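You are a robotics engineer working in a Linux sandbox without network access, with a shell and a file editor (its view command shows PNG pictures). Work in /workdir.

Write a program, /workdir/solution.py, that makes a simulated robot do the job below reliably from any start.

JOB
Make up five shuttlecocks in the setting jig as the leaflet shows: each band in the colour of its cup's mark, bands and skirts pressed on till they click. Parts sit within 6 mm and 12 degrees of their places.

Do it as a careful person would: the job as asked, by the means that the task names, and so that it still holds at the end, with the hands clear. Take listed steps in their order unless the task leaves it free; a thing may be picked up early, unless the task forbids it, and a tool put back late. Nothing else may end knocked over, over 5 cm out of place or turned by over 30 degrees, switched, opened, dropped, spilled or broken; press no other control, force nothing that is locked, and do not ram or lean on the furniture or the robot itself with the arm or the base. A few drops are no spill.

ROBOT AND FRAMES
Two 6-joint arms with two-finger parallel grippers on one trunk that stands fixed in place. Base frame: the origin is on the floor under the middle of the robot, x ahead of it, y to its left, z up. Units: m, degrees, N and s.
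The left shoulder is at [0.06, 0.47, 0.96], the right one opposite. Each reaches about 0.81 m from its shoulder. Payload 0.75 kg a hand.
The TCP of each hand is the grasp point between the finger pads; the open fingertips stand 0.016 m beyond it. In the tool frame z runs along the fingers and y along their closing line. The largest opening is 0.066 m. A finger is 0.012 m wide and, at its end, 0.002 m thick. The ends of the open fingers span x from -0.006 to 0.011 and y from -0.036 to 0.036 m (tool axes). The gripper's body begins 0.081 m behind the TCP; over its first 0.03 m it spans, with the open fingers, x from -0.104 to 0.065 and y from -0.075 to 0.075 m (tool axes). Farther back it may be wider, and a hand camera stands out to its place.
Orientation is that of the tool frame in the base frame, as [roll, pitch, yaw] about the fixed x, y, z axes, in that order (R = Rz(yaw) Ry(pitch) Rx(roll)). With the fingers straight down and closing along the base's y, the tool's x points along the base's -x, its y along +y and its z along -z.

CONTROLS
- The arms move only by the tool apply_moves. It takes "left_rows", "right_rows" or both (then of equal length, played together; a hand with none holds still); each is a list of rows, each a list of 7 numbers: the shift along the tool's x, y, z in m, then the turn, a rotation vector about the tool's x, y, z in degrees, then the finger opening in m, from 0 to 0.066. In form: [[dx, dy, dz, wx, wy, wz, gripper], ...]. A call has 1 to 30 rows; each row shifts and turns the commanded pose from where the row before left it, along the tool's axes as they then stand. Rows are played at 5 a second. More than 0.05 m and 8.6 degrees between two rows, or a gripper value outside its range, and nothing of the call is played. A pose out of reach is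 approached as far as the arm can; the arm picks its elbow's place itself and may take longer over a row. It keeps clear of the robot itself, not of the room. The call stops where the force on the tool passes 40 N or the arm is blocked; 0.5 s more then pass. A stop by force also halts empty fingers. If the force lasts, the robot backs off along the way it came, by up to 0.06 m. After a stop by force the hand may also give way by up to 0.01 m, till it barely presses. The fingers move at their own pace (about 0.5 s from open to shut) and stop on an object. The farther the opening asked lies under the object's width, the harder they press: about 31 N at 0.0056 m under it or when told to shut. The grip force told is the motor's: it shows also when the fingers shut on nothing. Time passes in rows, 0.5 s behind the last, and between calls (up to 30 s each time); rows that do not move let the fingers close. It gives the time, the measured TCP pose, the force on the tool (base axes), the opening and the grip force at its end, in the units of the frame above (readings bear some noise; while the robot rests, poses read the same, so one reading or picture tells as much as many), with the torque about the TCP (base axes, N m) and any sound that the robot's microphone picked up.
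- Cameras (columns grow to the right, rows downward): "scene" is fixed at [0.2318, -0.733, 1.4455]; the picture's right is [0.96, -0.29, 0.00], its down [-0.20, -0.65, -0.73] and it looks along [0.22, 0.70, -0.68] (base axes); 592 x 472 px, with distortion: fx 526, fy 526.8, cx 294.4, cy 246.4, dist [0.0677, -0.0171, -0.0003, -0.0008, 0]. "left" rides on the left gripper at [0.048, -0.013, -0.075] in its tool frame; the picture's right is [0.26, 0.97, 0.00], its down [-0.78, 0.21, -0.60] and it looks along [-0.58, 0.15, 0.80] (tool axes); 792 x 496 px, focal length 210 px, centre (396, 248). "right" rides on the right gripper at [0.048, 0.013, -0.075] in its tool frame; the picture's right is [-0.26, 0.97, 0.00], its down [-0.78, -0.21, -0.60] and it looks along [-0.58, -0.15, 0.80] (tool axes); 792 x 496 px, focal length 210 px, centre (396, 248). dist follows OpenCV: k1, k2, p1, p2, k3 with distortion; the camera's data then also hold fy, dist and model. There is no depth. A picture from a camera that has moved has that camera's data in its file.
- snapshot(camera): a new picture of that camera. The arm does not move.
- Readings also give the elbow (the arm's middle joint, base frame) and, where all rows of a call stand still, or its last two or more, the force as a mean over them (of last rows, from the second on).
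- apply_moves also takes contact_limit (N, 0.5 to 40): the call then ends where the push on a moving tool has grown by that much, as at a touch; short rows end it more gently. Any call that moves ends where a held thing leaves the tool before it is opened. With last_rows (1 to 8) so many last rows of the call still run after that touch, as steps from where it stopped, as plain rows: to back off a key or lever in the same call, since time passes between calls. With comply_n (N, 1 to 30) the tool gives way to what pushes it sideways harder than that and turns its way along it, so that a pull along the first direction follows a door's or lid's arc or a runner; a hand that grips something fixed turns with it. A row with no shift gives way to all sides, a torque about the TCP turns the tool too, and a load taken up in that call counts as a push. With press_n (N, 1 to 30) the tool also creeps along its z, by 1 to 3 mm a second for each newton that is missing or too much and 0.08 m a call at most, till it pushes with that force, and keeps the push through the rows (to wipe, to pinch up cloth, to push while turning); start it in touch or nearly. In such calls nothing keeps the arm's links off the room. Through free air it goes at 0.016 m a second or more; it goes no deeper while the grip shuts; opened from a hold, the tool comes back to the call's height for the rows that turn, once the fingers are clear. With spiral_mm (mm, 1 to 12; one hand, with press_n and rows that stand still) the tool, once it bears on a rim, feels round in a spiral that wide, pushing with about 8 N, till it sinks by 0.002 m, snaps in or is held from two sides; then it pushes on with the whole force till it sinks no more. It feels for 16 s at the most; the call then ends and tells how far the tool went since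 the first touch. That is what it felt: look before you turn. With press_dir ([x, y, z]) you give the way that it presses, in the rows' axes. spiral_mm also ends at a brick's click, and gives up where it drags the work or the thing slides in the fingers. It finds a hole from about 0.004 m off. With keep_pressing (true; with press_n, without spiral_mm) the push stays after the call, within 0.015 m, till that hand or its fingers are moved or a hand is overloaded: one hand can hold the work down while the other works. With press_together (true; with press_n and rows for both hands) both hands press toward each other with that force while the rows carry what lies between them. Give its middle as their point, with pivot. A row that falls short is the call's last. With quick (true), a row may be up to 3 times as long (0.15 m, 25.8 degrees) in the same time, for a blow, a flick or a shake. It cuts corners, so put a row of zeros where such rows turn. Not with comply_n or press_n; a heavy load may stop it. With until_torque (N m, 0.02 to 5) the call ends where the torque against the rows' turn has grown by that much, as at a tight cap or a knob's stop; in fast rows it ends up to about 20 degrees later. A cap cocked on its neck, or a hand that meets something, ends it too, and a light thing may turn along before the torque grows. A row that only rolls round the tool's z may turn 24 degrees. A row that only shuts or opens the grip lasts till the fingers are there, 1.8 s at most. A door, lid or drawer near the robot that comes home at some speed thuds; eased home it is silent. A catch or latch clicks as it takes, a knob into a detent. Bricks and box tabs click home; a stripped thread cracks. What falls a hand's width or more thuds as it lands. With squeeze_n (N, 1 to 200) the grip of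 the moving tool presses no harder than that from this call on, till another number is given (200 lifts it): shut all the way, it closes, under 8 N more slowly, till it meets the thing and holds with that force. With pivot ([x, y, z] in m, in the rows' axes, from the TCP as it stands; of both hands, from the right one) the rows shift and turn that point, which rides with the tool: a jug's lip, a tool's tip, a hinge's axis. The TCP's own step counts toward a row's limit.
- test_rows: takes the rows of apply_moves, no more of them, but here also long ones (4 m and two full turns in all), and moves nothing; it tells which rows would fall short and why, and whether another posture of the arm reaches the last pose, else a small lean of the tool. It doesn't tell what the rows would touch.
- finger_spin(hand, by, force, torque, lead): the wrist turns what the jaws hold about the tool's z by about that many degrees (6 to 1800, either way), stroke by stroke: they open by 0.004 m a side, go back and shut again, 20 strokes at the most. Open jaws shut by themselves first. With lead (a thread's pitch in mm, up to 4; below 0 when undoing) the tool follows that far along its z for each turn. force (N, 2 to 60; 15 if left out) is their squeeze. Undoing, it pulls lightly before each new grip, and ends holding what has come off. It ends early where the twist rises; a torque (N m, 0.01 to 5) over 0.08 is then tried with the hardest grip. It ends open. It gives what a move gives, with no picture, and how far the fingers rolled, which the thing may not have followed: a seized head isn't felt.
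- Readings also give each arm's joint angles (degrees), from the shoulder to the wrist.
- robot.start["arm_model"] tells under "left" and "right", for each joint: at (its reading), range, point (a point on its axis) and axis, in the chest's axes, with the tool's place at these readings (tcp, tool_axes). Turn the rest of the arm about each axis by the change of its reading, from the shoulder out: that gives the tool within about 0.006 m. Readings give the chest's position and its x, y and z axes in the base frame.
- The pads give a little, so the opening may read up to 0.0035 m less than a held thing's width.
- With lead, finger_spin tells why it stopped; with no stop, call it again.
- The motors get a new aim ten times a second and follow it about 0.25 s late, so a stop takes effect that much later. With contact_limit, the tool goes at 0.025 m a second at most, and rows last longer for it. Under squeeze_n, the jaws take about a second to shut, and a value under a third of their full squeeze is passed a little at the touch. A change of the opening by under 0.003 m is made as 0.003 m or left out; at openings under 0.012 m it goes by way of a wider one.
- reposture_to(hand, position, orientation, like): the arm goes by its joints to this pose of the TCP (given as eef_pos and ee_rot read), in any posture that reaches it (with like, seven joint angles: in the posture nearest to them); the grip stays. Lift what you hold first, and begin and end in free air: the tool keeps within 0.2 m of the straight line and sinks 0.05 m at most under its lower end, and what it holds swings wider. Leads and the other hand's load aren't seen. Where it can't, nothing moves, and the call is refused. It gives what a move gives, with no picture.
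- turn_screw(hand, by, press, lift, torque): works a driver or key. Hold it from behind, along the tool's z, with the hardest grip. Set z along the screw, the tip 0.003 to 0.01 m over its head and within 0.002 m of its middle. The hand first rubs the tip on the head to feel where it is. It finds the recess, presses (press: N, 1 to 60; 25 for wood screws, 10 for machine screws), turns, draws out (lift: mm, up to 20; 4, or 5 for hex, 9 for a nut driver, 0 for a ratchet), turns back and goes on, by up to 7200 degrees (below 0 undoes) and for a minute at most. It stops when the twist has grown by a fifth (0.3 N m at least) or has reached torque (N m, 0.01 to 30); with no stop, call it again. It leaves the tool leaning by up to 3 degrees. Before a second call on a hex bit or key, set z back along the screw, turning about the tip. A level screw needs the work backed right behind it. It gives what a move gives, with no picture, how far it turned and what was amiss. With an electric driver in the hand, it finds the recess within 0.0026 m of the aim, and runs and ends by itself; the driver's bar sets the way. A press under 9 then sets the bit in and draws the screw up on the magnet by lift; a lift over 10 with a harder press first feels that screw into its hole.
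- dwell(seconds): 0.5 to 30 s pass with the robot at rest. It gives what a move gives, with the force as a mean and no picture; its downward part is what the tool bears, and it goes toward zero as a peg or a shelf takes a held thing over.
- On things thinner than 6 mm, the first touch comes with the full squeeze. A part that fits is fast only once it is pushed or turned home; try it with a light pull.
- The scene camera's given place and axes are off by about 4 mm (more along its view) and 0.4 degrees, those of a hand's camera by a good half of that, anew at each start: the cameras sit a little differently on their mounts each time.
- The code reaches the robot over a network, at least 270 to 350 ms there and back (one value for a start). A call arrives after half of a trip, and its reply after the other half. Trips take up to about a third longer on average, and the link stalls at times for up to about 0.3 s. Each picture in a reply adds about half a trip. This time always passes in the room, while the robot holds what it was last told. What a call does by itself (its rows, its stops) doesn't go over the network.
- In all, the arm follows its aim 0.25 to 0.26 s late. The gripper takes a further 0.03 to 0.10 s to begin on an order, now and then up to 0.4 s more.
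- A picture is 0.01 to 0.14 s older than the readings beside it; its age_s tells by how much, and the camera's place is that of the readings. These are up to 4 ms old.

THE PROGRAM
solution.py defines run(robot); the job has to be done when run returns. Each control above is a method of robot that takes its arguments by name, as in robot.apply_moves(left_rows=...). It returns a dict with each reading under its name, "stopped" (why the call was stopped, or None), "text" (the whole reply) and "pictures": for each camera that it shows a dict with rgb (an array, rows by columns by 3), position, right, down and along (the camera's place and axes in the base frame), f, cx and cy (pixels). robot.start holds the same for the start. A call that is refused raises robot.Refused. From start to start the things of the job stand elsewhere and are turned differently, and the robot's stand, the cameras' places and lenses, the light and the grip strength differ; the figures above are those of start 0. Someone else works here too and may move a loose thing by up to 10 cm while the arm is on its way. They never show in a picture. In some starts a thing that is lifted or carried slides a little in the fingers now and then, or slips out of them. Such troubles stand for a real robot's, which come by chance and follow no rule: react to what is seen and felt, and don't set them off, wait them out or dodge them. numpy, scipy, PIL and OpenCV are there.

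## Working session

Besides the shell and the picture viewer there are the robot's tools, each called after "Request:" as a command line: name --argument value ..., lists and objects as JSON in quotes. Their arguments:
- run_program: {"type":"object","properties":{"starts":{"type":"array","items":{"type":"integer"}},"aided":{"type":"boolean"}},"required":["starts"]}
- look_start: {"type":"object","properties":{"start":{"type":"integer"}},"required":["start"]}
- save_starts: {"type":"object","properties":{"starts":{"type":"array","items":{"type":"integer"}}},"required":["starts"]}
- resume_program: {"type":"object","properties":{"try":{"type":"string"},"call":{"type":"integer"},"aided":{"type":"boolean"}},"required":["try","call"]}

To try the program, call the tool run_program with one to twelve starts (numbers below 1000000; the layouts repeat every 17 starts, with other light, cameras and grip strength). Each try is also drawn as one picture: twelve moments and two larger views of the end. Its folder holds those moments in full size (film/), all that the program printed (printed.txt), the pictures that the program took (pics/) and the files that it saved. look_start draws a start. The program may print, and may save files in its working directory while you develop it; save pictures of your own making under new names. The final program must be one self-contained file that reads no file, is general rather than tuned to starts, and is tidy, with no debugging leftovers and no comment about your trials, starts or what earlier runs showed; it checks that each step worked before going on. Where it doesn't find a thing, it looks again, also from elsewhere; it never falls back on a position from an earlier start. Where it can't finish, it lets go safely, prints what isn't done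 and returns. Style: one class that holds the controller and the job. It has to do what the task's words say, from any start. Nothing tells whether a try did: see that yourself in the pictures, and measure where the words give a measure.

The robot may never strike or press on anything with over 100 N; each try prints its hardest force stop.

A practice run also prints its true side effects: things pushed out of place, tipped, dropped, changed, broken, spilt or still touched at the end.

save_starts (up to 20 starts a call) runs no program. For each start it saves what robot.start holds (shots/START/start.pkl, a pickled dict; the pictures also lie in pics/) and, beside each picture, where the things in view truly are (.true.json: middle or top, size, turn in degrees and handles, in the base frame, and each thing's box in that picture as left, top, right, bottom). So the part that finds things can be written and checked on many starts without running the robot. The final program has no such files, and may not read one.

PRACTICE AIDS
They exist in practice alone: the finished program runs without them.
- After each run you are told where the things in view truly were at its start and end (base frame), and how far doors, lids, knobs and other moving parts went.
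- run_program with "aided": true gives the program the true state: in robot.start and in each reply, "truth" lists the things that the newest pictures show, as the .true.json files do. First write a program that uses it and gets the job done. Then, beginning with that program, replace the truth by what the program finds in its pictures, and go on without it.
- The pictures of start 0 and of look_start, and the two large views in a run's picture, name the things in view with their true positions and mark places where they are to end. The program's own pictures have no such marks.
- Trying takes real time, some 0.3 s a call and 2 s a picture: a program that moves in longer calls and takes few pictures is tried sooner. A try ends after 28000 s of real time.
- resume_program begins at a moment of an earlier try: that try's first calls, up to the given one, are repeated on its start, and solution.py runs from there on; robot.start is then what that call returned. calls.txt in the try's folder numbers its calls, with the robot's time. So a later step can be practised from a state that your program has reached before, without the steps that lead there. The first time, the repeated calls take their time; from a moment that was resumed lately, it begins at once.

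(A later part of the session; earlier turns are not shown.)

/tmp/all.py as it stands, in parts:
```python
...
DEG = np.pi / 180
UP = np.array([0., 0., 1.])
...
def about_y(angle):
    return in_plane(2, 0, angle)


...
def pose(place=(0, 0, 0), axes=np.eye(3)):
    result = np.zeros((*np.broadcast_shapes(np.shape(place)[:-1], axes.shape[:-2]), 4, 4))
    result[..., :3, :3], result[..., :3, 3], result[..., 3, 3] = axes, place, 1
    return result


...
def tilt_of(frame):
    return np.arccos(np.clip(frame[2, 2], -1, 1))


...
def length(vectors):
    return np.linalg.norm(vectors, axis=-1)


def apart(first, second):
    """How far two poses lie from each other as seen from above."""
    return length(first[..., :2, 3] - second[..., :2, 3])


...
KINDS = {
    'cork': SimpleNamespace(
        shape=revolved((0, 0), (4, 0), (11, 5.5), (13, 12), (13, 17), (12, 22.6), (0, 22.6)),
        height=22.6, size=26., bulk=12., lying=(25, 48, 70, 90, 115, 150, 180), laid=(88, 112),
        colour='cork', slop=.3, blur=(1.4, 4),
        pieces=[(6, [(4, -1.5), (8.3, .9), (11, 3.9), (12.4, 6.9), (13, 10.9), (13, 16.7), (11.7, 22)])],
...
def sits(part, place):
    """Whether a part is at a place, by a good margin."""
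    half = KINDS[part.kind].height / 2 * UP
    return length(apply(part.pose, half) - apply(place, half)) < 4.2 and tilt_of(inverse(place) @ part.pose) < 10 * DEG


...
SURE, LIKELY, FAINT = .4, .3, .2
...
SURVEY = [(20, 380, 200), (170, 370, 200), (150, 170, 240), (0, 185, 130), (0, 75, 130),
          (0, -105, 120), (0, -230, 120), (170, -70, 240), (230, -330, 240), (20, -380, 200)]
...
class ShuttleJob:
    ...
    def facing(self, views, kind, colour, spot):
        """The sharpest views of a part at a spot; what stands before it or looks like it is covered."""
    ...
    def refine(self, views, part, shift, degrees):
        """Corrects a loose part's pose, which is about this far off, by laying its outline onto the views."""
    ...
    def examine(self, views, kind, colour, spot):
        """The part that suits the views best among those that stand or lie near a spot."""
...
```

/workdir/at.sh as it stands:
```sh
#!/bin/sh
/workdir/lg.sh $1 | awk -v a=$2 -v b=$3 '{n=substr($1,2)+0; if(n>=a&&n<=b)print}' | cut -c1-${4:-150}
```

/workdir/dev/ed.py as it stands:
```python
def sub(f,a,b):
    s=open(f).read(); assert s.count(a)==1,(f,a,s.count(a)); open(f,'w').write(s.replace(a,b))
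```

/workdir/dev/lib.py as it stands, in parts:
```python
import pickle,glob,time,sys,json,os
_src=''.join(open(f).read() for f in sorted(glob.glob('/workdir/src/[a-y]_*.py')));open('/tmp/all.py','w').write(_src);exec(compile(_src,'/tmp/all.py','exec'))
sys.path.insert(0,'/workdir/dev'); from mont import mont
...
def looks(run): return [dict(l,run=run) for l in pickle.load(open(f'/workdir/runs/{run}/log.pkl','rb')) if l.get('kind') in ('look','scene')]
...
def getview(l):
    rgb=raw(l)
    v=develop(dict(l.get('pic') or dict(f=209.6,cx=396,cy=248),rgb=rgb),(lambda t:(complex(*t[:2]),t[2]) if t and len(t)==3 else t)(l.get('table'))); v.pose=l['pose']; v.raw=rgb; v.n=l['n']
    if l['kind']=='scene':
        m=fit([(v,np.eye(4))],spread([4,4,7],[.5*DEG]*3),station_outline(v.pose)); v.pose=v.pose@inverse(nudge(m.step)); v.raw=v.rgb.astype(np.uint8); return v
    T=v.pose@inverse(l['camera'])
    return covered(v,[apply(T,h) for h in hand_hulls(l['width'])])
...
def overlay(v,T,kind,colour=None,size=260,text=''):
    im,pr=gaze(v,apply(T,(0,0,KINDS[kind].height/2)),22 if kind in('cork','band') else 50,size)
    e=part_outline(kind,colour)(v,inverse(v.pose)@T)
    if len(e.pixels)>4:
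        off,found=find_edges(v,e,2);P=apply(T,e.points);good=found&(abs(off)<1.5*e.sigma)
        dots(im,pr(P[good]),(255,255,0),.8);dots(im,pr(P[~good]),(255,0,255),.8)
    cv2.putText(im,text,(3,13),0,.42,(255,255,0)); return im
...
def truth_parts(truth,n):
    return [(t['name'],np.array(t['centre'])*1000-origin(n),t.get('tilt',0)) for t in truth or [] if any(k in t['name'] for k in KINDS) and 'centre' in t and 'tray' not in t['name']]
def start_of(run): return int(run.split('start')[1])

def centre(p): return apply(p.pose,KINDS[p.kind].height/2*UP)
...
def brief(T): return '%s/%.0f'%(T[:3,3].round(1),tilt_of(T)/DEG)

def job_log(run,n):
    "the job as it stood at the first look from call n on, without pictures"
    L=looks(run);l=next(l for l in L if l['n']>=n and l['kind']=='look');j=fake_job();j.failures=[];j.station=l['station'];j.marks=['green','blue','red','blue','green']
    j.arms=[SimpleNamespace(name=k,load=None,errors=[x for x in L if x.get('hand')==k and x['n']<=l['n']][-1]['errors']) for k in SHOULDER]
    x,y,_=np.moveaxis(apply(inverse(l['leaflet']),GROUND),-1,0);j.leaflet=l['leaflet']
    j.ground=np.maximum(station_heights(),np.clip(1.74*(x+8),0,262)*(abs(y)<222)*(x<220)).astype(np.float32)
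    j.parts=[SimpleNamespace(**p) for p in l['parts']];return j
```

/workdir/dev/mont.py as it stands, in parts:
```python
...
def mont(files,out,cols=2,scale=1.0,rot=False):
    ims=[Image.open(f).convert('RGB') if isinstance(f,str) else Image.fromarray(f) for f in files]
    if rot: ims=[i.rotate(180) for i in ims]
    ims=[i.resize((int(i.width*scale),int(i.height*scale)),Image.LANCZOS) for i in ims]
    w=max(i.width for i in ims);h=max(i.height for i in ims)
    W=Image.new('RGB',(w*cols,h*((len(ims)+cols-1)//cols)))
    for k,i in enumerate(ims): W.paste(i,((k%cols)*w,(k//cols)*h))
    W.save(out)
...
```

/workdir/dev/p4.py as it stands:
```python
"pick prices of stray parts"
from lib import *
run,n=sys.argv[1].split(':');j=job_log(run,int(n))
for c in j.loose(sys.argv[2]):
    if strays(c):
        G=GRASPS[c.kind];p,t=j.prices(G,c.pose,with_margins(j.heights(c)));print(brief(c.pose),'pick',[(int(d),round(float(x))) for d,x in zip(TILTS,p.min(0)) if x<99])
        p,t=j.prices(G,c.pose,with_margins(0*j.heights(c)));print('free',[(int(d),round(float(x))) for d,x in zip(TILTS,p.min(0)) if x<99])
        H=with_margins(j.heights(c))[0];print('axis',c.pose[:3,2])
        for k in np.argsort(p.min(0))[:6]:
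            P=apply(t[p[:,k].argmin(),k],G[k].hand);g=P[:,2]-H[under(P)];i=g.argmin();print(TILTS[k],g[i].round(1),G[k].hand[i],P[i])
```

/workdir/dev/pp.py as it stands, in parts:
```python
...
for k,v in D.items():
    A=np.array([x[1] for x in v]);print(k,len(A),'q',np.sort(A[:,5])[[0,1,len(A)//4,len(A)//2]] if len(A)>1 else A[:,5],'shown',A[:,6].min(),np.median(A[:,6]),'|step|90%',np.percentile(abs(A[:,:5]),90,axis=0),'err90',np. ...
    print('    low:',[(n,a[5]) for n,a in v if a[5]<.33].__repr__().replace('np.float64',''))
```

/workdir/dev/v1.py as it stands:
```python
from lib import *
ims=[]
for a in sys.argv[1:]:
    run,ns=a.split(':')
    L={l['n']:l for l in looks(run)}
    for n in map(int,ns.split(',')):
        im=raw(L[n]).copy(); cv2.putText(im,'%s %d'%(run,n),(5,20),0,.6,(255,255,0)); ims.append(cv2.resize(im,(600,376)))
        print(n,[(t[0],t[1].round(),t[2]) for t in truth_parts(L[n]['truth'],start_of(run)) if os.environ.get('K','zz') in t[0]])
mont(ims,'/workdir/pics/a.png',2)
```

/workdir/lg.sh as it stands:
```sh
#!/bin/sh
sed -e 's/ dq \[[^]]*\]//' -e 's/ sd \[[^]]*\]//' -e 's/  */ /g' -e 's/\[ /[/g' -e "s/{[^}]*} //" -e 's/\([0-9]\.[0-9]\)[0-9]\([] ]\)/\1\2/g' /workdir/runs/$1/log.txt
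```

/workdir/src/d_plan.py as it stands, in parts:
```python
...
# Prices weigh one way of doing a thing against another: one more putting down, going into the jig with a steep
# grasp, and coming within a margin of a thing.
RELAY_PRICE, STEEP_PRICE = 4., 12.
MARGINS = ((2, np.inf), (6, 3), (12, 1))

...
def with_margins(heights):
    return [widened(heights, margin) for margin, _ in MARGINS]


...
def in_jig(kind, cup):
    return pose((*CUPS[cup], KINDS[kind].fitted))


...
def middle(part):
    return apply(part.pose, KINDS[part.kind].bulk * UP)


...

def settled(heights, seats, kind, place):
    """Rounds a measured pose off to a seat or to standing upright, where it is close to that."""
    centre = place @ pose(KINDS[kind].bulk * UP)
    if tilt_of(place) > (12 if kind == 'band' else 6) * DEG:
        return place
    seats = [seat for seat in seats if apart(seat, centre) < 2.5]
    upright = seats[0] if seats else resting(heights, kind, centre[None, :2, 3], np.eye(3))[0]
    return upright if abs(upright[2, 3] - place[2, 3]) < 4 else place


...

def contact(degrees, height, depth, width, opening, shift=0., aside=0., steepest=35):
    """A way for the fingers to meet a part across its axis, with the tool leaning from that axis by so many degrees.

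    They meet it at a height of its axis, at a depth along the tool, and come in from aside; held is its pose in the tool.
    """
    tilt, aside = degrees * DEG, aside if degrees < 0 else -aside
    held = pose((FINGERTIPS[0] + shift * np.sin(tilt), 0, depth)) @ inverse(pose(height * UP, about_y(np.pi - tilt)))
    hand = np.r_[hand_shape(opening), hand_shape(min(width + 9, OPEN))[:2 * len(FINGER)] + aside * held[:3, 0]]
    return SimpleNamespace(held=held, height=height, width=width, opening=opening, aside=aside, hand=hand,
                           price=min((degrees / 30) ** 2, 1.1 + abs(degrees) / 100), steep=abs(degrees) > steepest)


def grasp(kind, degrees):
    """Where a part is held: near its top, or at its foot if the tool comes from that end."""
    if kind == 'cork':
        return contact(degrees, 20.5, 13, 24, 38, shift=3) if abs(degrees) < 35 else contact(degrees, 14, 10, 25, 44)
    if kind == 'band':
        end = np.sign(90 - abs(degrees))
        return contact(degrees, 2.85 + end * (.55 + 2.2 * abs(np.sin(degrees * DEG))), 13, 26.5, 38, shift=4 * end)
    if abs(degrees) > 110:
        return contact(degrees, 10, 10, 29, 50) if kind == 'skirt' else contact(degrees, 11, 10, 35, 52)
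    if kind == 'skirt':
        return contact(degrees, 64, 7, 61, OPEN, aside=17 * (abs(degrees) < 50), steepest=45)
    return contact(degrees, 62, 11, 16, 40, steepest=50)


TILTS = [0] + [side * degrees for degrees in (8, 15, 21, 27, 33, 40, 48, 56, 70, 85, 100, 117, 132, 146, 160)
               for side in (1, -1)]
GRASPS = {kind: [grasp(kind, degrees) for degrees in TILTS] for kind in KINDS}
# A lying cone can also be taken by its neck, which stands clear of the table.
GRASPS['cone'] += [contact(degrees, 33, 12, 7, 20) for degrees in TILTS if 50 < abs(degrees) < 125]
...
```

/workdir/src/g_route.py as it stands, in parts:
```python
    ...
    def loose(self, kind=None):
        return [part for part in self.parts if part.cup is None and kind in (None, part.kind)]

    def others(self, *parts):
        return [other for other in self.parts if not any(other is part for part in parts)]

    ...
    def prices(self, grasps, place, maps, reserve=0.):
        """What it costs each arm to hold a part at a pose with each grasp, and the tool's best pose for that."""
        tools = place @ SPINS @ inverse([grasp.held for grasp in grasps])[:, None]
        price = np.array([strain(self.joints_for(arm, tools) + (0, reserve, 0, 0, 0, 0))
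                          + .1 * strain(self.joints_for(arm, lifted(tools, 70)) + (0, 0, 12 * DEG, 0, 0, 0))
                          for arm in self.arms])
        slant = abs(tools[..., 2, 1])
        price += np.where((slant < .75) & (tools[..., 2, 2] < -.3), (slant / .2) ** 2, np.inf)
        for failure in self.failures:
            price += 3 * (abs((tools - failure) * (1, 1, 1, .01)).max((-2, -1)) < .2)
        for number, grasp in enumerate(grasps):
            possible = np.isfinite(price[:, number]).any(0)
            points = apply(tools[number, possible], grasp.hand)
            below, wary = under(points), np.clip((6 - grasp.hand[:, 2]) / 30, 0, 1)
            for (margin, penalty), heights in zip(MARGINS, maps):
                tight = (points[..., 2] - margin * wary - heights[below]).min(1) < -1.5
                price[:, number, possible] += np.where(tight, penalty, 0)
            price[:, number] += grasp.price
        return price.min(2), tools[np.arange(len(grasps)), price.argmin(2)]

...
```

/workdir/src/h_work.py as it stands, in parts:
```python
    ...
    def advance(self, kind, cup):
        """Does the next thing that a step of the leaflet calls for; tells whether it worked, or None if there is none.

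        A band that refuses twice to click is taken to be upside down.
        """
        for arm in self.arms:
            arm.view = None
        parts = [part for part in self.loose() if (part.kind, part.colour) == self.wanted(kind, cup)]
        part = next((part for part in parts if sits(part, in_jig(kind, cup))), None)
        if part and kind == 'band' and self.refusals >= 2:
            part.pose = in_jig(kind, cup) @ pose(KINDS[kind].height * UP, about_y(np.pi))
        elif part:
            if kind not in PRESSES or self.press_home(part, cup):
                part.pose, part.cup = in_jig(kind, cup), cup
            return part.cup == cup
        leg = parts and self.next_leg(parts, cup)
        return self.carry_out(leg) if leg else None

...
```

View /workdir/pics/a.png

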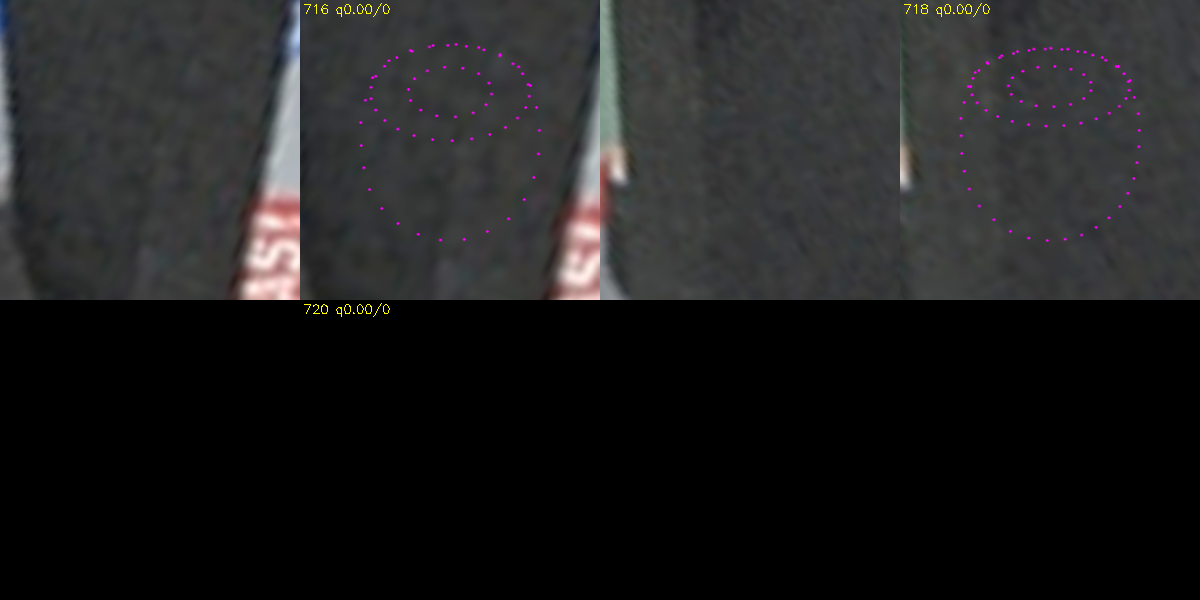

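```bash
cd /workdir/dev; export OMP_NUM_THREADS=1; python p4.py 030_start140:2589 band | tail -9 | cut -c1-250; cd ..; ./at.sh 030_start146 204 214 150;  ./at.sh 030_start140 1032 1050 150; ./at.sh 030_start141 926 934 170
```

```text
[  18.3 -147.8   16.2]/55 pick []
free [(0, 15), (8, 16), (-8, 14), (15, 12), (-15, 14), (21, 4), (-21, 4), (27, 3), (-27, 4), (33, 3), (-33, 3), (40, 3), (-40, 3), (48, 3), (-48, 2), (56, 4), (-56, 2), (70, 4), (-70, 2), (85, 5), (-85, 2), (100, 5), (-100, 7)]
axis [-0.8   0.19  0.57]
-56 -3.3 [ 8. 21. 16.] [  10.25 -124.59   15.67]
-70 -2.2 [ -2.   -17.75  16.  ] [  10.38 -164.26   16.83]
-48 -4.6 [ 8. 21. 16.] [  11.2  -124.84   14.44]
-85 -1.9 [ -2.   -17.75  16.  ] [   9.28 -164.02   17.06]
27 -5.4 [-2.   17.75 16.  ] [   6.65 -163.56   13.63]
-40 -5.6 [ 8. 21. 16.] [  12.36 -125.13   13.38]
[204] push 0 z 92.5 err [0.4 -0. 0. ] F [16. -1. -2.] w 58.8
[204] PRESS 12 calls above 1.5 push 3 click False w 58.8
[205] look l skirt put innov [-0.1 0.1 0. ] [0. -0. -0.] 305 0.89
[205] LOAD [0.7 0.1 -0.2] [0.4 2.4] q 0.5 w 58.8 true [-0.2 0.2 0.4]/2 SLID true [0.2 -0.3 0.5]/2
[206] grip l 71 w 66.0 0.1 at [132.5 187. 92.5]
[207] go l at [131.7 187.5 125.6] err [-0.9 -0.1 -0.9] top 126 w 66.0
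[208] look l skirt put innov [-0.1 0. -0.1] [-0. 0. 0.] 305 0.86
[208] refine skirt [130. 188. 25.6]/0 step [-0.3 0.3 2.5] [1.1 0.9] q 0.48/257 true [1. -1. 1.9]/2
[208] PUT ok true [1. -1. 1.9]/2
[209] go l at [131.3 187.5 120.8] err [-1.4 0.3 0.2] top 128 w 40.0
[210] look l press innov [0.1 -0. 0.2] [-0. -0. -0.] 318 0.88
[211] go l at [132.4 186.6 108.1] err [-0. 0.3 -0.5] top 121 w 40.0
[212] push 0 z 105.4 err [-0.6 0.4 -0.2] F [-6. -0. 2.] w 40.0
[213] push 0 z 105.4 err [0.2 0.7 0.8] F [4. 0. 0.] w 40.0
[214] push 0 z 105.4 err [0.2 0.7 0.8] F [4. 0. -0.] w 40.0
[1032] look r cork put innov [-0.1 0. 0.3] [-0. 0. 0.] 175 0.77
[1032] refine cork [130. -148. 8.4]/0 step [2.2 -0.4 -1.5] [-1.1 -5.1] q 0.91/170 true [0. 0. 0.3]/0
[1032] PUT ok true [0. 0. 0.3]/0
[1032] PICK left band blue [0. -74. 16.]/0 grasp 27 q [-66. 69. 44. 4. 40. -9.]
[1033] go r at [48.7 -349.9 228.8] err [1.4 0.5 -0.7] top 230 w 35.0
[1036] go l at [-1.1 -72. 105.2] err [-0.5 -0.1 -0.6] top 228 w 38.1
[1037] look l band pick innov [-0.1 -0. -0.7] [0. 0. 0.] 259 0.79
[1037] refine band [0. -74. 16.]/0 step [0.1 0.1 0.4] [-2.9 -2.5] q 0.81/58 true [0. 0. 0.1]/0
[1038] go l at [8. -77.9 63.7] err [8.7 5.8 19.1] top 105 w 37.2
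[1039] look l band pick innov [-0.1 -0. 0.1] [-0. 0. 0.] 238 0.79
[1039] refine band [0. -74. 16.]/0 step [-0.9 0.4 -1. ] [-5.7 0.9] q 0.43/72 true [-1. 1. 0.1]/2
[1040] push 0 z 66.5 err [1.7 10.8 5.1] F [21. 1. -3.] w 37.6
[1041] push 0 z 66.4 err [1.3 10.9 2.4] F [0. 3. -1.] w 37.6
[1042] push 0 z 66.9 err [2.2 9.2 3. ] F [-16. 1. 3.] w 37.7
[1043] push 0 z 66.8 err [2. 9.1 2.4] F [19. 2. 2.] w 37.7
[1044] push 0 z 66.8 err [2.3 8.6 2.5] F [-15. 2. 4.] w 37.6
[1045] push 0 z 66.9 err [2.4 8.5 2.6] F [4. 1. 3.] w 37.6
[1046] push 0 z 66.6 err [2.3 8.8 2.2] F [0. 3. 3.] w 37.6
[1047] go l at [12.9 -77.1 59.3] err [10. 10.5 22.7] top 67 w 37.1
[1049] push 0 z 62.7 err [2.2 14.2 5.8] F [19. 2. -3.] w 37.6
[1050] push 0 z 62.8 err [1.4 14.6 2.6] F [7. 3. 1.] w 37.4
[926] look r cork put innov [-0.1 -0. -0.1] [-0. 0. 0.] 198 0.84
[926] refine cork [130. -148. 8.4]/0 step [1.2 -0.5 -1.3] [-1.2 -3. ] q 0.80/175 true [0. 0. 0.3]/0
[926] PUT ok true [0. 0. 0.3]/0
[926] PICK left band blue [0. -74. 16.]/0 grasp 27 q [-65. 69. 43. 2. 43. -9.]
[927] go r at [48.8 -352.5 228.2] err [1.1 -0.1 0.2] top 228 w 34.6
[930] go l at [-0.7 -72.9 106.5] err [0.5 0. 0.5] top 229 w 39.1
[931] look l band pick innov [0. -0.2 -0.8] [-0. 0. -0.] 246 0.77
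[931] refine band [0. -74. 16.]/0 step [0. -0.1 -0.2] [-3.3 -1.4] q 0.86/59 true [0. 0. 0.1]/0
[932] TEXT STOP ['stopped in row 16 (left hand): the force on the tool passed its limit at 40 N (the readings are from after the stop); the commanded pose is now the meas
[932] go l at [1.2 -74.3 68.6] err [2.6 1.1 24. ] top 106 w 33.8
[932] PICK FAILED
[933] go l at [3.1 -77.3 133.9] err [3.5 0.4 15.2] top 119 w 37.2
[934] SURVEY
```

```bash
cd /workdir/dev; export OMP_NUM_THREADS=1; K=cone python v1.py 030_start141:931 030_start140:1039 | cut -c1-420; cd ..; ./at.sh 030_start146 215 222 150
```

```text
931 [('setting cone', array([ 259., -169.,   35.]), 0), ('setting cone', array([254., -34.,  35.]), 0), ('setting cone', array([  67., -317.,   15.]), 101), ('setting cone', array([130., 188.,  76.]), 1), ('setting cone', array([  51., -238.,   15.]), 101)]
1039 [('setting cone', array([ 201., -373.,   15.]), 101), ('setting cone', array([  57., -120.,   35.]), 0), ('setting cone', array([ -55., -204.,   35.]), 0), ('setting cone', array([130., 187.,  77.]), 1), ('setting cone', array([  89., -419.,   15.]), 101)]
[215] push 0 z 105.4 err [0.2 0.7 0.8] F [4. 0. 0.] w 40.0
[216] push 0 z 102.5 err [-1.6 -0.9 -2.1] F [6. 0. -4.] w 40.0
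[217] push 0 z 102.8 err [-0.9 -0.7 -1.1] F [-4. 1. -2.] w 40.0
[218] push 0 z 102.8 err [-0.9 -0.7 -1.1] F [-4. -1. -2.] w 40.0
[219] push 0 z 105.8 err [4.2 -0.1 4.4] F [5. -0. 3.] w 40.0
[220] push 0 z 105.9 err [0.6 0.1 0.1] F [-14. 0. -0.] w 40.0
[220] PRESS TIPS 10 calls above 14.2 push 0 click False w 40.0
[221] grip l 24 w 24.0 0.1 at [136. 183.7 105.8]
[222] go l at [136.8 183.2 142.2] err [0.9 0.2 0.4] top 142 w 24.0
```

View /workdir/pics/a.png

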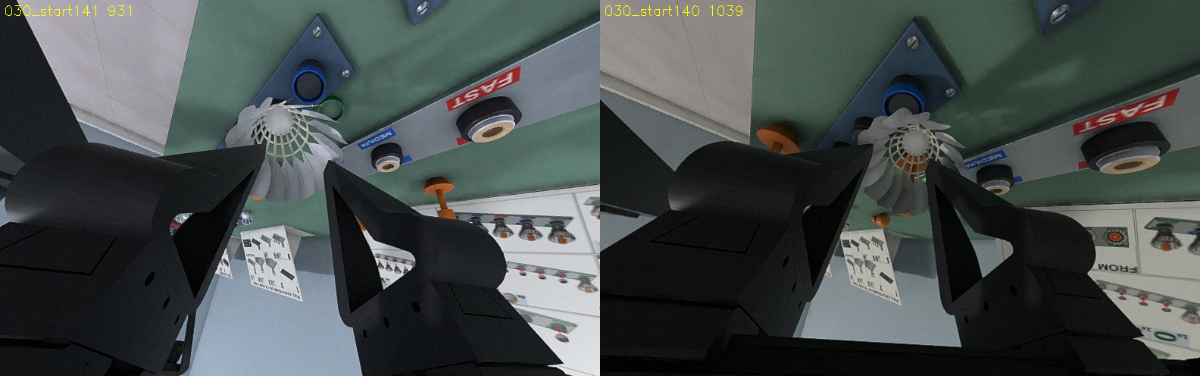

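```bash
cd /workdir/dev; export OMP_NUM_THREADS=1; python - <<'E'
from ed import sub
f='../src/d_plan.py'
sub(f,'''def settled(heights, seats, kind, place):
    """Rounds a measured pose off to a seat or to standing upright, where it is close to that."""
''','''def upended(kind, place):
    return place @ pose(KINDS[kind].height * UP, about_y(np.pi))


def settled(heights, seats, kind, place):
    """Rounds a measured pose off to a seat or to standing on either end, where it is close to that."""
    if tilt_of(place) > 120 * DEG:
        return upended(kind, settled(heights, seats, kind, upended(kind, place)))
''')
sub(f,'''        return contact(degrees, 2.85 + end * (.55 + 2.2 * abs(np.sin(degrees * DEG))), 13, 26.5, 38, shift=4 * end)
''','''        height = 2.85 + end * np.interp(abs(np.sin(degrees * DEG)), (0, .5, .75, 1), (.55, 1.65, 1.5, .3))
        return contact(degrees, height, 13, 26.5, 38, shift=4 * end)
''')
sub(f,'''# A lying cone can also''','''# A cork that lies on a rim leaves room only for the very tips.
GRASPS['cork'] += [contact(degrees, 15, 14.5, 25, 40, extra=6) for degrees in TILTS if 35 < abs(degrees) < 110]
# A lying cone can also''')
sub(f,"aside=0., steepest=35):","aside=0., steepest=35, extra=0):")
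sub(f,"price=min((degrees / 30) ** 2, 1.1 + abs(degrees) / 100), steep","price=extra + min((degrees / 30) ** 2, 1.1 + abs(degrees) / 100), steep")
sub(f,'''grasp, and coming within a margin of a thing.''','''grasp, and coming within a margin of a thing, by more than an overlap in height.''')
sub(f,"MARGINS = ((2, np.inf), (6, 3), (12, 1))","MARGINS = ((2, 3.5, np.inf), (2, 1.5, 30), (6, 1.5, 3), (12, 1.5, 1))")
sub(f,"for margin, _ in MARGINS","for margin, *_ in MARGINS")
f='../src/g_route.py'
sub(f,"for (margin, penalty), heights","for (margin, overlap, penalty), heights");sub(f,".min(1) < -1.5",".min(1) < -overlap")
sub('../src/h_work.py',"in_jig(kind, cup) @ pose(KINDS[kind].height * UP, about_y(np.pi))","upended(kind, in_jig(kind, cup))")
sub('p4.py',"print(TILTS[k],","print(k,")
s=open('p4.py').read().replace('zip(TILTS,','zip(2*TILTS,');open('p4.py','w').write(s)
E
python p4.py 030_start139:721 cork | grep pick;python p4.py 030_start140:2589 band | grep pick
cat > s5.py <<'E'
from lib import *
import lib
ims=[]
for a in sys.argv[1:]:
    run,r,xy=a.split(':');lo,hi=map(int,r.split('-'));xy=np.array(eval(xy),float)
    L=[l for l in looks(run) if lo<=l['n']<=hi];V=[getview(l) for l in L];j=job_log(run,hi)
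    j.parts=j.others(*[p for p in j.loose('cork') if length(middle(p)[:2]-xy)<25]);R=[];r=j.refine
    def ref(v,p,*a): t=tilt_of(p.pose);m=r(v,p,*a);R.append((t,p,m));return m
    j.refine=ref;p=j.examine(V,'cork',None,xy)
    for t,q,m in R: print(round(t/DEG),brief(q.pose),q.pose[:3,2],'q%.2f %d merit %.0f'%(m.quality,m.hits,q.merit))
    ims+=[overlay(v,p.pose,p.kind,p.colour,240,str(v.n)) for v in j.facing(V,p.kind,p.colour,centre(p))]
mont(ims,'/workdir/pics/a.png',5)
E
python s5.py 030_start144:378-409:30,-77 030_start141:704-742:222,-24
```

```text
[ 55.9 187.2  22. ]/178 pick [(-132, 10), (146, 5), (-146, 6), (160, 4), (-160, 4)]
[123.   16.5  18.1]/43 pick [(8, 49), (-8, 45), (15, 12), (-15, 10), (21, 11), (-21, 10), (27, 10), (-27, 11), (33, 12), (-33, 13)]
[  18.3 -147.8   16.2]/55 pick [(70, 38), (-70, 36), (85, 39), (-85, 36)]
180 [ 33.1 -78.6  24.8]/169 [ 0.19  0.03 -0.98] q0.78 150 merit 754
115 [ 26.6 -69.8  12.2]/90 [ 0.74 -0.68 -0.  ] q0.85 227 merit 702
115 [ 27.8 -82.2  21. ]/135 [ 0.64  0.3  -0.7 ] q0.67 132 merit 568
150 [230.9 -15.   19.7]/127 [-0.59 -0.54 -0.6 ] q0.65 173 merit 252
150 [230.7 -14.7  19.8]/127 [-0.59 -0.54 -0.61] q0.65 174 merit 251
150 [222.2 -22.   22.6]/180 [ 0.  0. -1.] q0.77 175 merit 656
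```

View /workdir/pics/a.png

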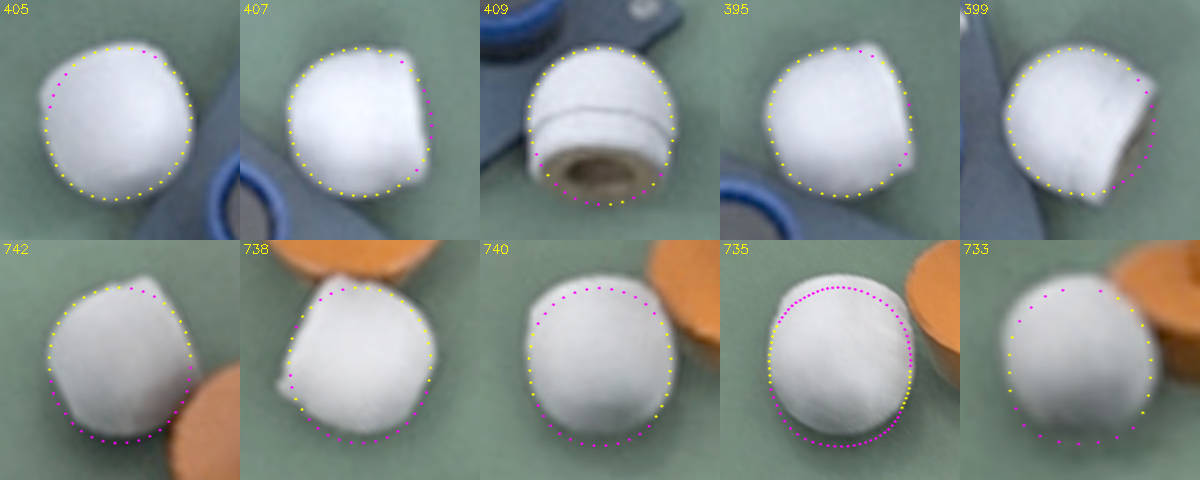

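```bash
cd /workdir/dev; export OMP_NUM_THREADS=1; cat > c2.py <<'E'
"examine all stray parts of a kind in stress runs against truth"
from lib import *
from multiprocessing import Pool
K=sys.argv[1]
def collect():
    A=[]
    for run in sorted(os.listdir('/workdir/runs')):
        if run[:3]<'028' or not os.path.exists(f'/workdir/runs/{run}/log.pkl'): continue
        t=open(f'/workdir/runs/{run}/log.txt').read();L=looks(run);seen=[]
        a=[int(x) for x in re.findall(r'\[(\d+)\] SURVEY',t)];b=[int(x) for x in re.findall(r'\[(\d+)\] STOCK',t)]
        for lo,hi in zip(a,b):
            M=[l for l in L if lo<=l['n']<=hi]
            for l in M[3:][::-1]:
                for nm,c,tilt in truth_parts(l['truth'],start_of(run)):
                    if K in nm and 'batch' not in nm and abs(c[1])<480 and c[2]>0 and (tilt>12 or K=='band' and c[2]<15) and all(length(c-s)>4 for s in seen):
                        seen.append(c);A.append((run,lo,hi,nm,c,tilt))
    return A
f='/tmp/c2_%s.pkl'%K
if not os.path.exists(f): pickle.dump(collect(),open(f,'wb'))
A=pickle.load(open(f,'rb'))
if os.environ.get('X'): exec(open(os.environ['X']).read())
def one(i):
    run,lo,hi,nm,c,tilt=A[i];j=job_log(run,hi);col=nm.split()[0] if K=='band' else None
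    L=sorted([l for l in looks(run) if lo<l['n']<=hi],key=lambda l:length(l['pose'][:3,3]-c)/(2.5 if l['kind']=='scene' else 1))[:9];V=[getview(l) for l in L]
    j.parts=j.others(*[p for p in j.parts if p.kind==K and length(centre(p)[:2]-c[:2])<KINDS[K].size*.8]);o=[];ims=[];t=time.time()
    for d in ((3,4),(-5,-1)):
        p=j.examine(V,K,col,c[:2]+d);e=length(centre(p)-c);tt=tilt_of(p.pose)/DEG;bad=e>3 or p.sureness<SURE or min(abs(tt-tilt),abs(180-tt-tilt) if K=='band' else 99)>15
        o.append((bad,'e%.1f t%.0f s%.2f'%(e,tt,p.sureness)))
        if bad and not ims: ims=([overlay(v,p.pose,K,col,200,str(i)) for v in j.facing(V,K,col,centre(p))]*5)[:5]
    return sum(x[0] for x in o),'%d %s:%d %s t%d '%(i,run[:3]+run[9:],hi,c.round(),tilt)+' | '.join(x[1] for x in o),ims,time.time()-t
with Pool(2) as P: R=P.map(one,[int(x) for x in sys.argv[2:]] or range(len(A)))
for b,o,_,_ in R:
    if b or os.environ.get('V'): print(o)
print('bad',sum(r[0] for r in R),'of',2*len(R),'%.1fs'%np.mean([r[3]/2 for r in R]))
if any(r[2] for r in R): mont(sum([r[2] for r in R],[])[:35],'/workdir/pics/a.png',5)
E
time python c2.py cork
```

```text
12 030141:579 [ 74. 136.  12.] t81 e1.7 t172 s0.93 | e1.3 t83 s1.00
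13 030141:742 [222. -23.  12.] t81 e1.3 t180 s0.86 | e1.1 t84 s0.99
16 030144:251 [ 35. -77.  13.] t87 e1.4 t168 s0.88 | e1.5 t169 s0.87
22 030149:476 [ 1. 26. 19.] t59 e1.2 t60 s0.96 | e1.0 t133 s0.93
23 030149:673 [142. 178.  38.] t94 e68.1 t180 s0.25 | e65.6 t150 s0.16
bad 7 of 50 1.1s
real	0m38.489s
user	1m14.241s
sys	0m0.530s
```

```bash
cd /workdir/dev; export OMP_NUM_THREADS=1; cat > /tmp/x1.py <<'E'
_s=open('/tmp/all.py').read()
for a,b in eval(os.environ['R']):
    assert a in _s,a
    _s=_s.replace(a,b)
import lib;exec(_s,vars(lib));globals().update({k:v for k,v in vars(lib).items() if k[0]!='_'})
E
export X=/tmp/x1.py
for R in "[('guess[0])[:3]','guess[0])[:8]')]" "[('guess[0])[:3]','guess[0])[:8]'),('(1 + filled) ** 3','(1 + filled) ** 1')]" "[('guess[0])[:3]','guess[0])[:8]'),('match.quality * match.hits','match.quality**3 * match.hits')]" "[('guess[0])[:3]','guess[0])[:8]'),('- visible(view, pixels)\n','- (share(view, pixels, layer(\"cork\")) if name==\"tan\" else visible(view, pixels))\n')]"; do echo $R; R="$R" python c2.py cork | grep -v ^23; done
```

```text
[('guess[0])[:3]','guess[0])[:8]')]
13 030141:742 [222. -23.  12.] t81 e2.8 t171 s0.87 | e1.1 t84 s0.99
16 030144:251 [ 35. -77.  13.] t87 e1.4 t167 s0.88 | e1.4 t167 s0.89
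bad 5 of 50 1.7s
[('guess[0])[:3]','guess[0])[:8]'),('(1 + filled) b1.py b2.py b3.py b4.py b5.py ba.py ba2.py base.py c1.py c2.py cam.py carve.py cases.py cv.py d1.py d2.py d3.py e1.py ed.py em.py fing.py h1.py h2.py h3.py h4.py h5.py kin.py lib.py m1.py mont.py near.py ov.py p1.py p2.py p3.py p4.py pic.py pp.py q.py reg.py s1.py s2.py s3.py s4.py s5.py show.py sk.py st.py t1.py t2.py t3.py t4.py t5.py t6.py t7.py t8.py v1.py v2.py w1.py x1.py x10.py x11.py x2.py x3.py x4.py x5.py x6.py x7.py x8.py x9.py x_base.py z.py 3','(1 + filled) b1.py b2.py b3.py b4.py b5.py ba.py ba2.py base.py c1.py c2.py cam.py carve.py cases.py cv.py d1.py d2.py d3.py e1.py ed.py em.py fing.py h1.py h2.py h3.py h4.py h5.py kin.py lib.py m1.py mont.py near.py ov.py p1.py p2.py p3.py p4.py pic.py pp.py q.py reg.py s1.py s2.py s3.py s4.py s5.py show.py sk.py st.py t1.py t2.py t3.py t4.py t5.py t6.py t7.py t8.py v1.py v2.py w1.py x1.py x10.py x11.py x2.py x3.py x4.py x5.py x6.py x7.py x8.py x9.py x_base.py z.py 1')]
13 030141:742 [222. -23.  12.] t81 e2.8 t171 s0.87 | e1.1 t84 s0.99
bad 3 of 50 1.7s
[('guess[0])[:3]','guess[0])[:8]'),('match.quality b1.py b2.py b3.py b4.py b5.py ba.py ba2.py base.py c1.py c2.py cam.py carve.py cases.py cv.py d1.py d2.py d3.py e1.py ed.py em.py fing.py h1.py h2.py h3.py h4.py h5.py kin.py lib.py m1.py mont.py near.py ov.py p1.py p2.py p3.py p4.py pic.py pp.py q.py reg.py s1.py s2.py s3.py s4.py s5.py show.py sk.py st.py t1.py t2.py t3.py t4.py t5.py t6.py t7.py t8.py v1.py v2.py w1.py x1.py x10.py x11.py x2.py x3.py x4.py x5.py x6.py x7.py x8.py x9.py x_base.py z.py match.hits','match.quality**3 b1.py b2.py b3.py b4.py b5.py ba.py ba2.py base.py c1.py c2.py cam.py carve.py cases.py cv.py d1.py d2.py d3.py e1.py ed.py em.py fing.py h1.py h2.py h3.py h4.py h5.py kin.py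 lib.py m1.py mont.py near.py ov.py p1.py p2.py p3.py p4.py pic.py pp.py q.py reg.py s1.py s2.py s3.py s4.py s5.py show.py sk.py st.py t1.py t2.py t3.py t4.py t5.py t6.py t7.py t8.py v1.py v2.py w1.py x1.py x10.py x11.py x2.py x3.py x4.py x5.py x6.py x7.py x8.py x9.py x_base.py z.py match.hits')]
13 030141:742 [222. -23.  12.] t81 e2.8 t171 s0.87 | e1.1 t84 s0.99
16 030144:251 [ 35. -77.  13.] t87 e1.6 t166 s0.88 | e1.4 t167 s0.89
bad 5 of 50 1.7s
[('guess[0])[:3]','guess[0])[:8]'),('- visible(view, pixels)\n','- (share(view, pixels, layer("cork")) if name=="tan" else visible(view, pixels))\n')]
13 030141:742 [222. -23.  12.] t81 e2.8 t171 s0.87 | e1.1 t84 s0.99
16 030144:251 [ 35. -77.  13.] t87 e1.6 t166 s0.88 | e1.4 t167 s0.89
bad 5 of 50 1.7s
```

```bash
cd /workdir/dev; export OMP_NUM_THREADS=1; python - <<'E'
from ed import sub
f='../src/f_find.py'
sub(f,'guess[0])[:3]','guess[0])[:8]');sub(f,'(1 + filled) ** 3','(1 + filled)')
E
for k in skirt cone band; do python c2.py $k; done; python c1.py cork skirt cone band
```

```text
15 030140:1002 [ 69. 239. 208.] t14 e186.3 t65 s0.66 | e186.2 t64 s0.67
16 030140:1144 [ 54. 456. 191.] t14 e167.8 t50 s0.06 | e161.5 t95 s0.03
17 030140:1144 [-18. 101.  93.] t15 e66.6 t72 s-0.23 | e70.5 t72 s-0.28
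18 030140:1144 [ 71. 237. 204.] t17 e181.9 t63 s0.62 | e181.7 t63 s0.61
19 030140:1229 [ 75. 234. 206.] t26 e184.3 t64 s0.60 | e184.1 t64 s0.61
20 030140:1280 [ 58. 454. 191.] t19 e158.9 t0 s-0.03 | e159.7 t20 s0.17
21 030140:1280 [-16.  97.  92.] t21 e58.8 t0 s-0.22 | e54.3 t180 s-0.28
22 030140:1347 [ 65. 455. 194.] t30 e162.2 t0 s0.08 | e159.8 t20 s0.10
24 030141:973 [ 52. 443. 191.] t14 e161.8 t50 s-0.00 | e167.8 t72 s0.01
25 030141:1220 [ 93. 264.  24.] t78 e74.3 t71 s0.63 | e75.9 t73 s0.67
26 030141:1220 [ 49. 340.  26.] t73 e38.6 t0 s0.56 | e38.6 t0 s0.56
28 030146:436 [186. 131.  26.] t80 e2.0 t79 s0.59 | e43.3 t72 s0.42
29 030147:502 [ 92. 265.  24.] t78 e49.1 t50 s0.32 | e52.5 t72 s0.40
30 030147:574 [175. 248.  20.] t73 e50.6 t95 s0.13 | e54.2 t95 s0.05
31 030147:574 [224. 313.  26.] t81 e22.4 t72 s0.34 | e24.2 t72 s0.25
32 030147:574 [174. 268.  20.] t73 e53.7 t50 s0.25 | e35.8 t50 s0.28
33 030147:574 [110. 240.  20.] t72 e28.2 t72 s0.26 | e30.7 t72 s0.27
34 030147:574 [201. 307.  26.] t73 e3.7 t72 s0.34 | e1.6 t72 s0.27
35 030147:574 [ 87. 259.  20.] t72 e21.6 t72 s0.21 | e22.3 t95 s0.27
36 030147:574 [103. 269.  24.] t78 e10.3 t95 s0.20 | e9.9 t95 s0.30
37 030147:610 [178. 242.  20.] t73 e11.9 t72 s0.39 | e7.0 t72 s0.40
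46 030149:587 [111. 366.  68.] t22 e31.0 t20 s0.34 | e33.7 t20 s0.34
47 030149:587 [ 80. 393.  69.] t22 e34.9 t0 s0.36 | e34.3 t0 s0.36
48 030149:587 [113. 417.  68.] t22 e36.2 t20 s0.28 | e32.9 t0 s0.28
49 030149:587 [-34. 352. 192.] t30 e164.5 t95 s-0.03 | e170.6 t50 s0.01
50 030149:587 [-8. 95. 92.] t29 e52.0 t180 s-0.13 | e50.8 t20 s-0.04
51 030149:587 [  4. 194.  93.] t25 e61.6 t72 s-0.27 | e62.3 t72 s-0.28
52 030149:587 [ 58. 221. 208.] t35 e107.6 t72 s-0.09 | e92.5 t180 s-0.04
53 030149:623 [ 61. 298.  47.] t16 e12.6 t0 s0.46 | e10.8 t20 s0.38
54 030149:623 [ 61. 288.  68.] t22 e29.9 t20 s0.37 | e31.2 t0 s0.44
55 030149:623 [ 53. 312.  47.] t16 e11.2 t0 s0.38 | e10.2 t0 s0.37
56 030149:623 [ 44. 315.  69.] t22 e32.1 t20 s0.38 | e31.6 t20 s0.43
57 030149:623 [ 69. 316.  43.] t15 e15.6 t20 s0.38 | e9.3 t0 s0.46
58 030149:623 [ 73. 327.  69.] t22 e32.2 t0 s0.37 | e33.0 t20 s0.38
59 030149:623 [-28. 351. 193.] t31 e175.2 t50 s-0.31 | e171.4 t95 s-0.09
60 030149:623 [-1. 89. 95.] t30 e56.9 t0 s-0.23 | e59.5 t20 s-0.19
61 030149:623 [ 10. 191.  93.] t26 e76.1 t20 s0.12 | e86.4 t72 s0.13
62 030149:623 [ 66. 221. 207.] t36 e175.3 t72 s-0.05 | e171.6 t20 s-0.04
65 030149:673 [125. 143.  33.] t59 e22.8 t72 s0.23 | e54.5 t72 s0.30
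bad 77 of 132 1.6s
6 030140:2362 [ 214. -394.   15.] t101 e3.0 t103 s1.02 | e3.0 t103 s1.00
bad 2 of 24 0.9s
1 028120:96 [  56. -401.   14.] t105 e18.8 t0 s0.92 | e18.8 t0 s0.92
17 030140:1782 [130. -64.  28.] t180 e2.6 t0 s0.42 | e0.1 t0 s0.40
bad 3 of 60 1.1s
33 t 87 | site -/12    err  3.7 t 94 s0.53 | site -/12    err  4.6 t141 s0.52  3s
48 t 79 | site 0/12 29 err  8.3 t 75 s0.50 | site 0/12 23 err 17.1 t 95 s0.42  4s
```

```bash
cd /workdir/dev; export OMP_NUM_THREADS=1; cat > b6.py <<'E'
"sureness of bands that sit on corks"
from lib import *
from multiprocessing import Pool
def one(a):
    run,lo,hi=a;j=job_log(run,hi);o=''
    B=[b for b in j.parts if b.kind=='band' and abs(b.pose[2,3]-25)<1 and not any(p.kind=='skirt' and apart(p.pose,b.pose)<10 for p in j.parts)]
    if not B: return '',[]
    V=[getview(l) for l in looks(run) if lo<=l['n']<=hi and l['tag']=='survey'];ims=[]
    for b in B:
        j.parts=j.others(b)
        for W in (V[:11],V):
            p=j.examine(W,'band',b.colour,b.pose[:2,3]);o+=' %s%d %.2f%s'%(b.colour[0],b.pose[1,3],p.sureness,'' if sits(p,b.pose) else 'X')
        if p.sureness<.45: ims+=([overlay(v,b.pose,'band',b.colour,200,str(hi)) for v in j.facing(V,'band',b.colour,centre(b))]*5)[:5]
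    return '%s %d:'%(run[:3]+run[9:],hi)+o+'\n',ims
A=[]
for run in sorted(os.listdir('/workdir/runs')):
    if run[:3] in sys.argv[1:]:
        t=open(f'/workdir/runs/{run}/log.txt').read()
        a=[int(x) for x in re.findall(r'\[(\d+)\] SURVEY',t)];b=re.findall(r'\[(\d+)\] STOCK(.*)',t)
        A+=[(run,x,int(y)) for x,(y,s) in zip(a,b) if re.search(r"'band', '\[130\. +\S+ +25",s)][:4:3]
with Pool(2) as P: R=P.map(one,A)
print(''.join(r[0] for r in R));mont(sum([r[1] for r in R],[])[:30],'/workdir/pics/a.png',5)
E
python b6.py 028 029 030
```

```text
028122 544: r20 0.68 r20 0.62
029136 877: b104 0.61 b104 0.59 r20 0.63 r20 0.60
029136 1137: b104 0.57 b104 0.65 r20 0.60 r20 0.55X
030139 293: g188 0.58 g188 0.54
030140 415: g188 0.46X g188 0.48
030141 1157: b104 0.40X b104 0.57 r20 0.66 r20 0.62
030144 960: b104 0.56X b104 0.58 r20 0.65 r20 0.64
030147 280: g188 0.55 g188 0.51
Traceback (most recent call last):
  File "/workdir/dev/b6.py", line 22, in <module>
    print(''.join(r[0] for r in R));mont(sum([r[1] for r in R],[])[:30],'/workdir/pics/a.png',5)
                                    ~~~~^^^^^^^^^^^^^^^^^^^^^^^^^^^^^^^^^^^^^^^^^^^^^^^^^^^^^^^^
  File "/workdir/dev/mont.py", line 7, in mont
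    w=max(i.width for i in ims);h=max(i.height for i in ims)
ValueError: max() iterable argument is empty
```

View /workdir/pics/a.png

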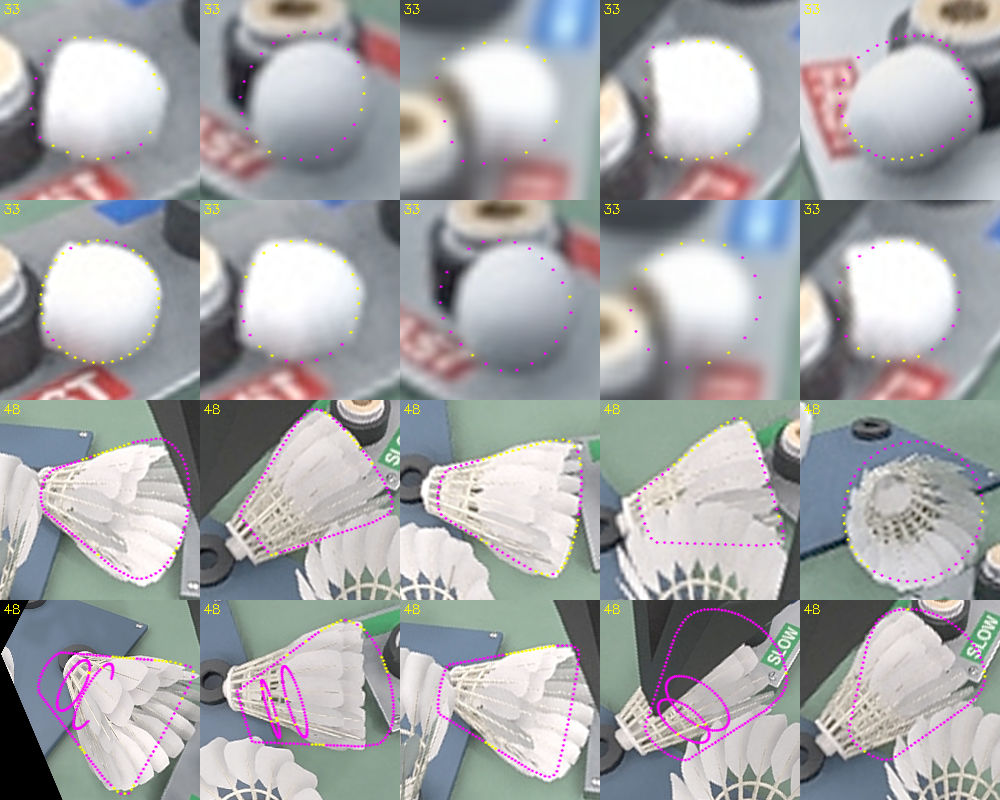

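```bash
cd /workdir/dev; export OMP_NUM_THREADS=1; python - <<'E'
from ed import sub
sub('b6.py',"        j.parts=j.others(b)\n","""        j.parts=j.others(b);R=[]
        def ref(v,p,*a): m=ShuttleJob.refine(j,v,p,*a);R.append((p,m));return m
        j.refine=ref
""")
sub('b6.py',"        if p.sureness<.45: ims+=([overlay(v,b.pose,'band',b.colour,200,str(hi)) for v in j.facing(V,","""            if not sits(p,b.pose): o+=str([(brief(q.pose),m.hits,m.shown,int(q.merit)) for q,m in R if q is p or q is R[0][0]])
            del R[:]
            if not sits(p,b.pose): ims+=([overlay(v,p.pose,'band',b.colour,200,str(hi)) for v in j.facing(W,""")
E
python b6.py 029 030 | grep X
```

```text
029136 1137: b104 0.57 b104 0.65 r20 0.60 r20 0.55X[('[130.  20.  25.]/0', 59, 123, 37), ('[131.3  18.6  23.7]/13', 78, 125, 46)]
030140 415: g188 0.46X[('[130. 188.  25.]/0', 22, 53, 11), ('[128.8 184.3  21.3]/23', 34, 61, 17)] g188 0.48
030141 1157: b104 0.40X[('[130. 104.  25.]/0', 16, 31, 9), ('[123.4 104.8  19. ]/40', 24, 48, 10)] b104 0.57 r20 0.66 r20 0.62
030144 960: b104 0.56X[('[130. 104.  25.]/0', 15, 28, 9), ('[131.   94.1  23.6]/34', 22, 30, 13)] b104 0.58 r20 0.65 r20 0.64
```

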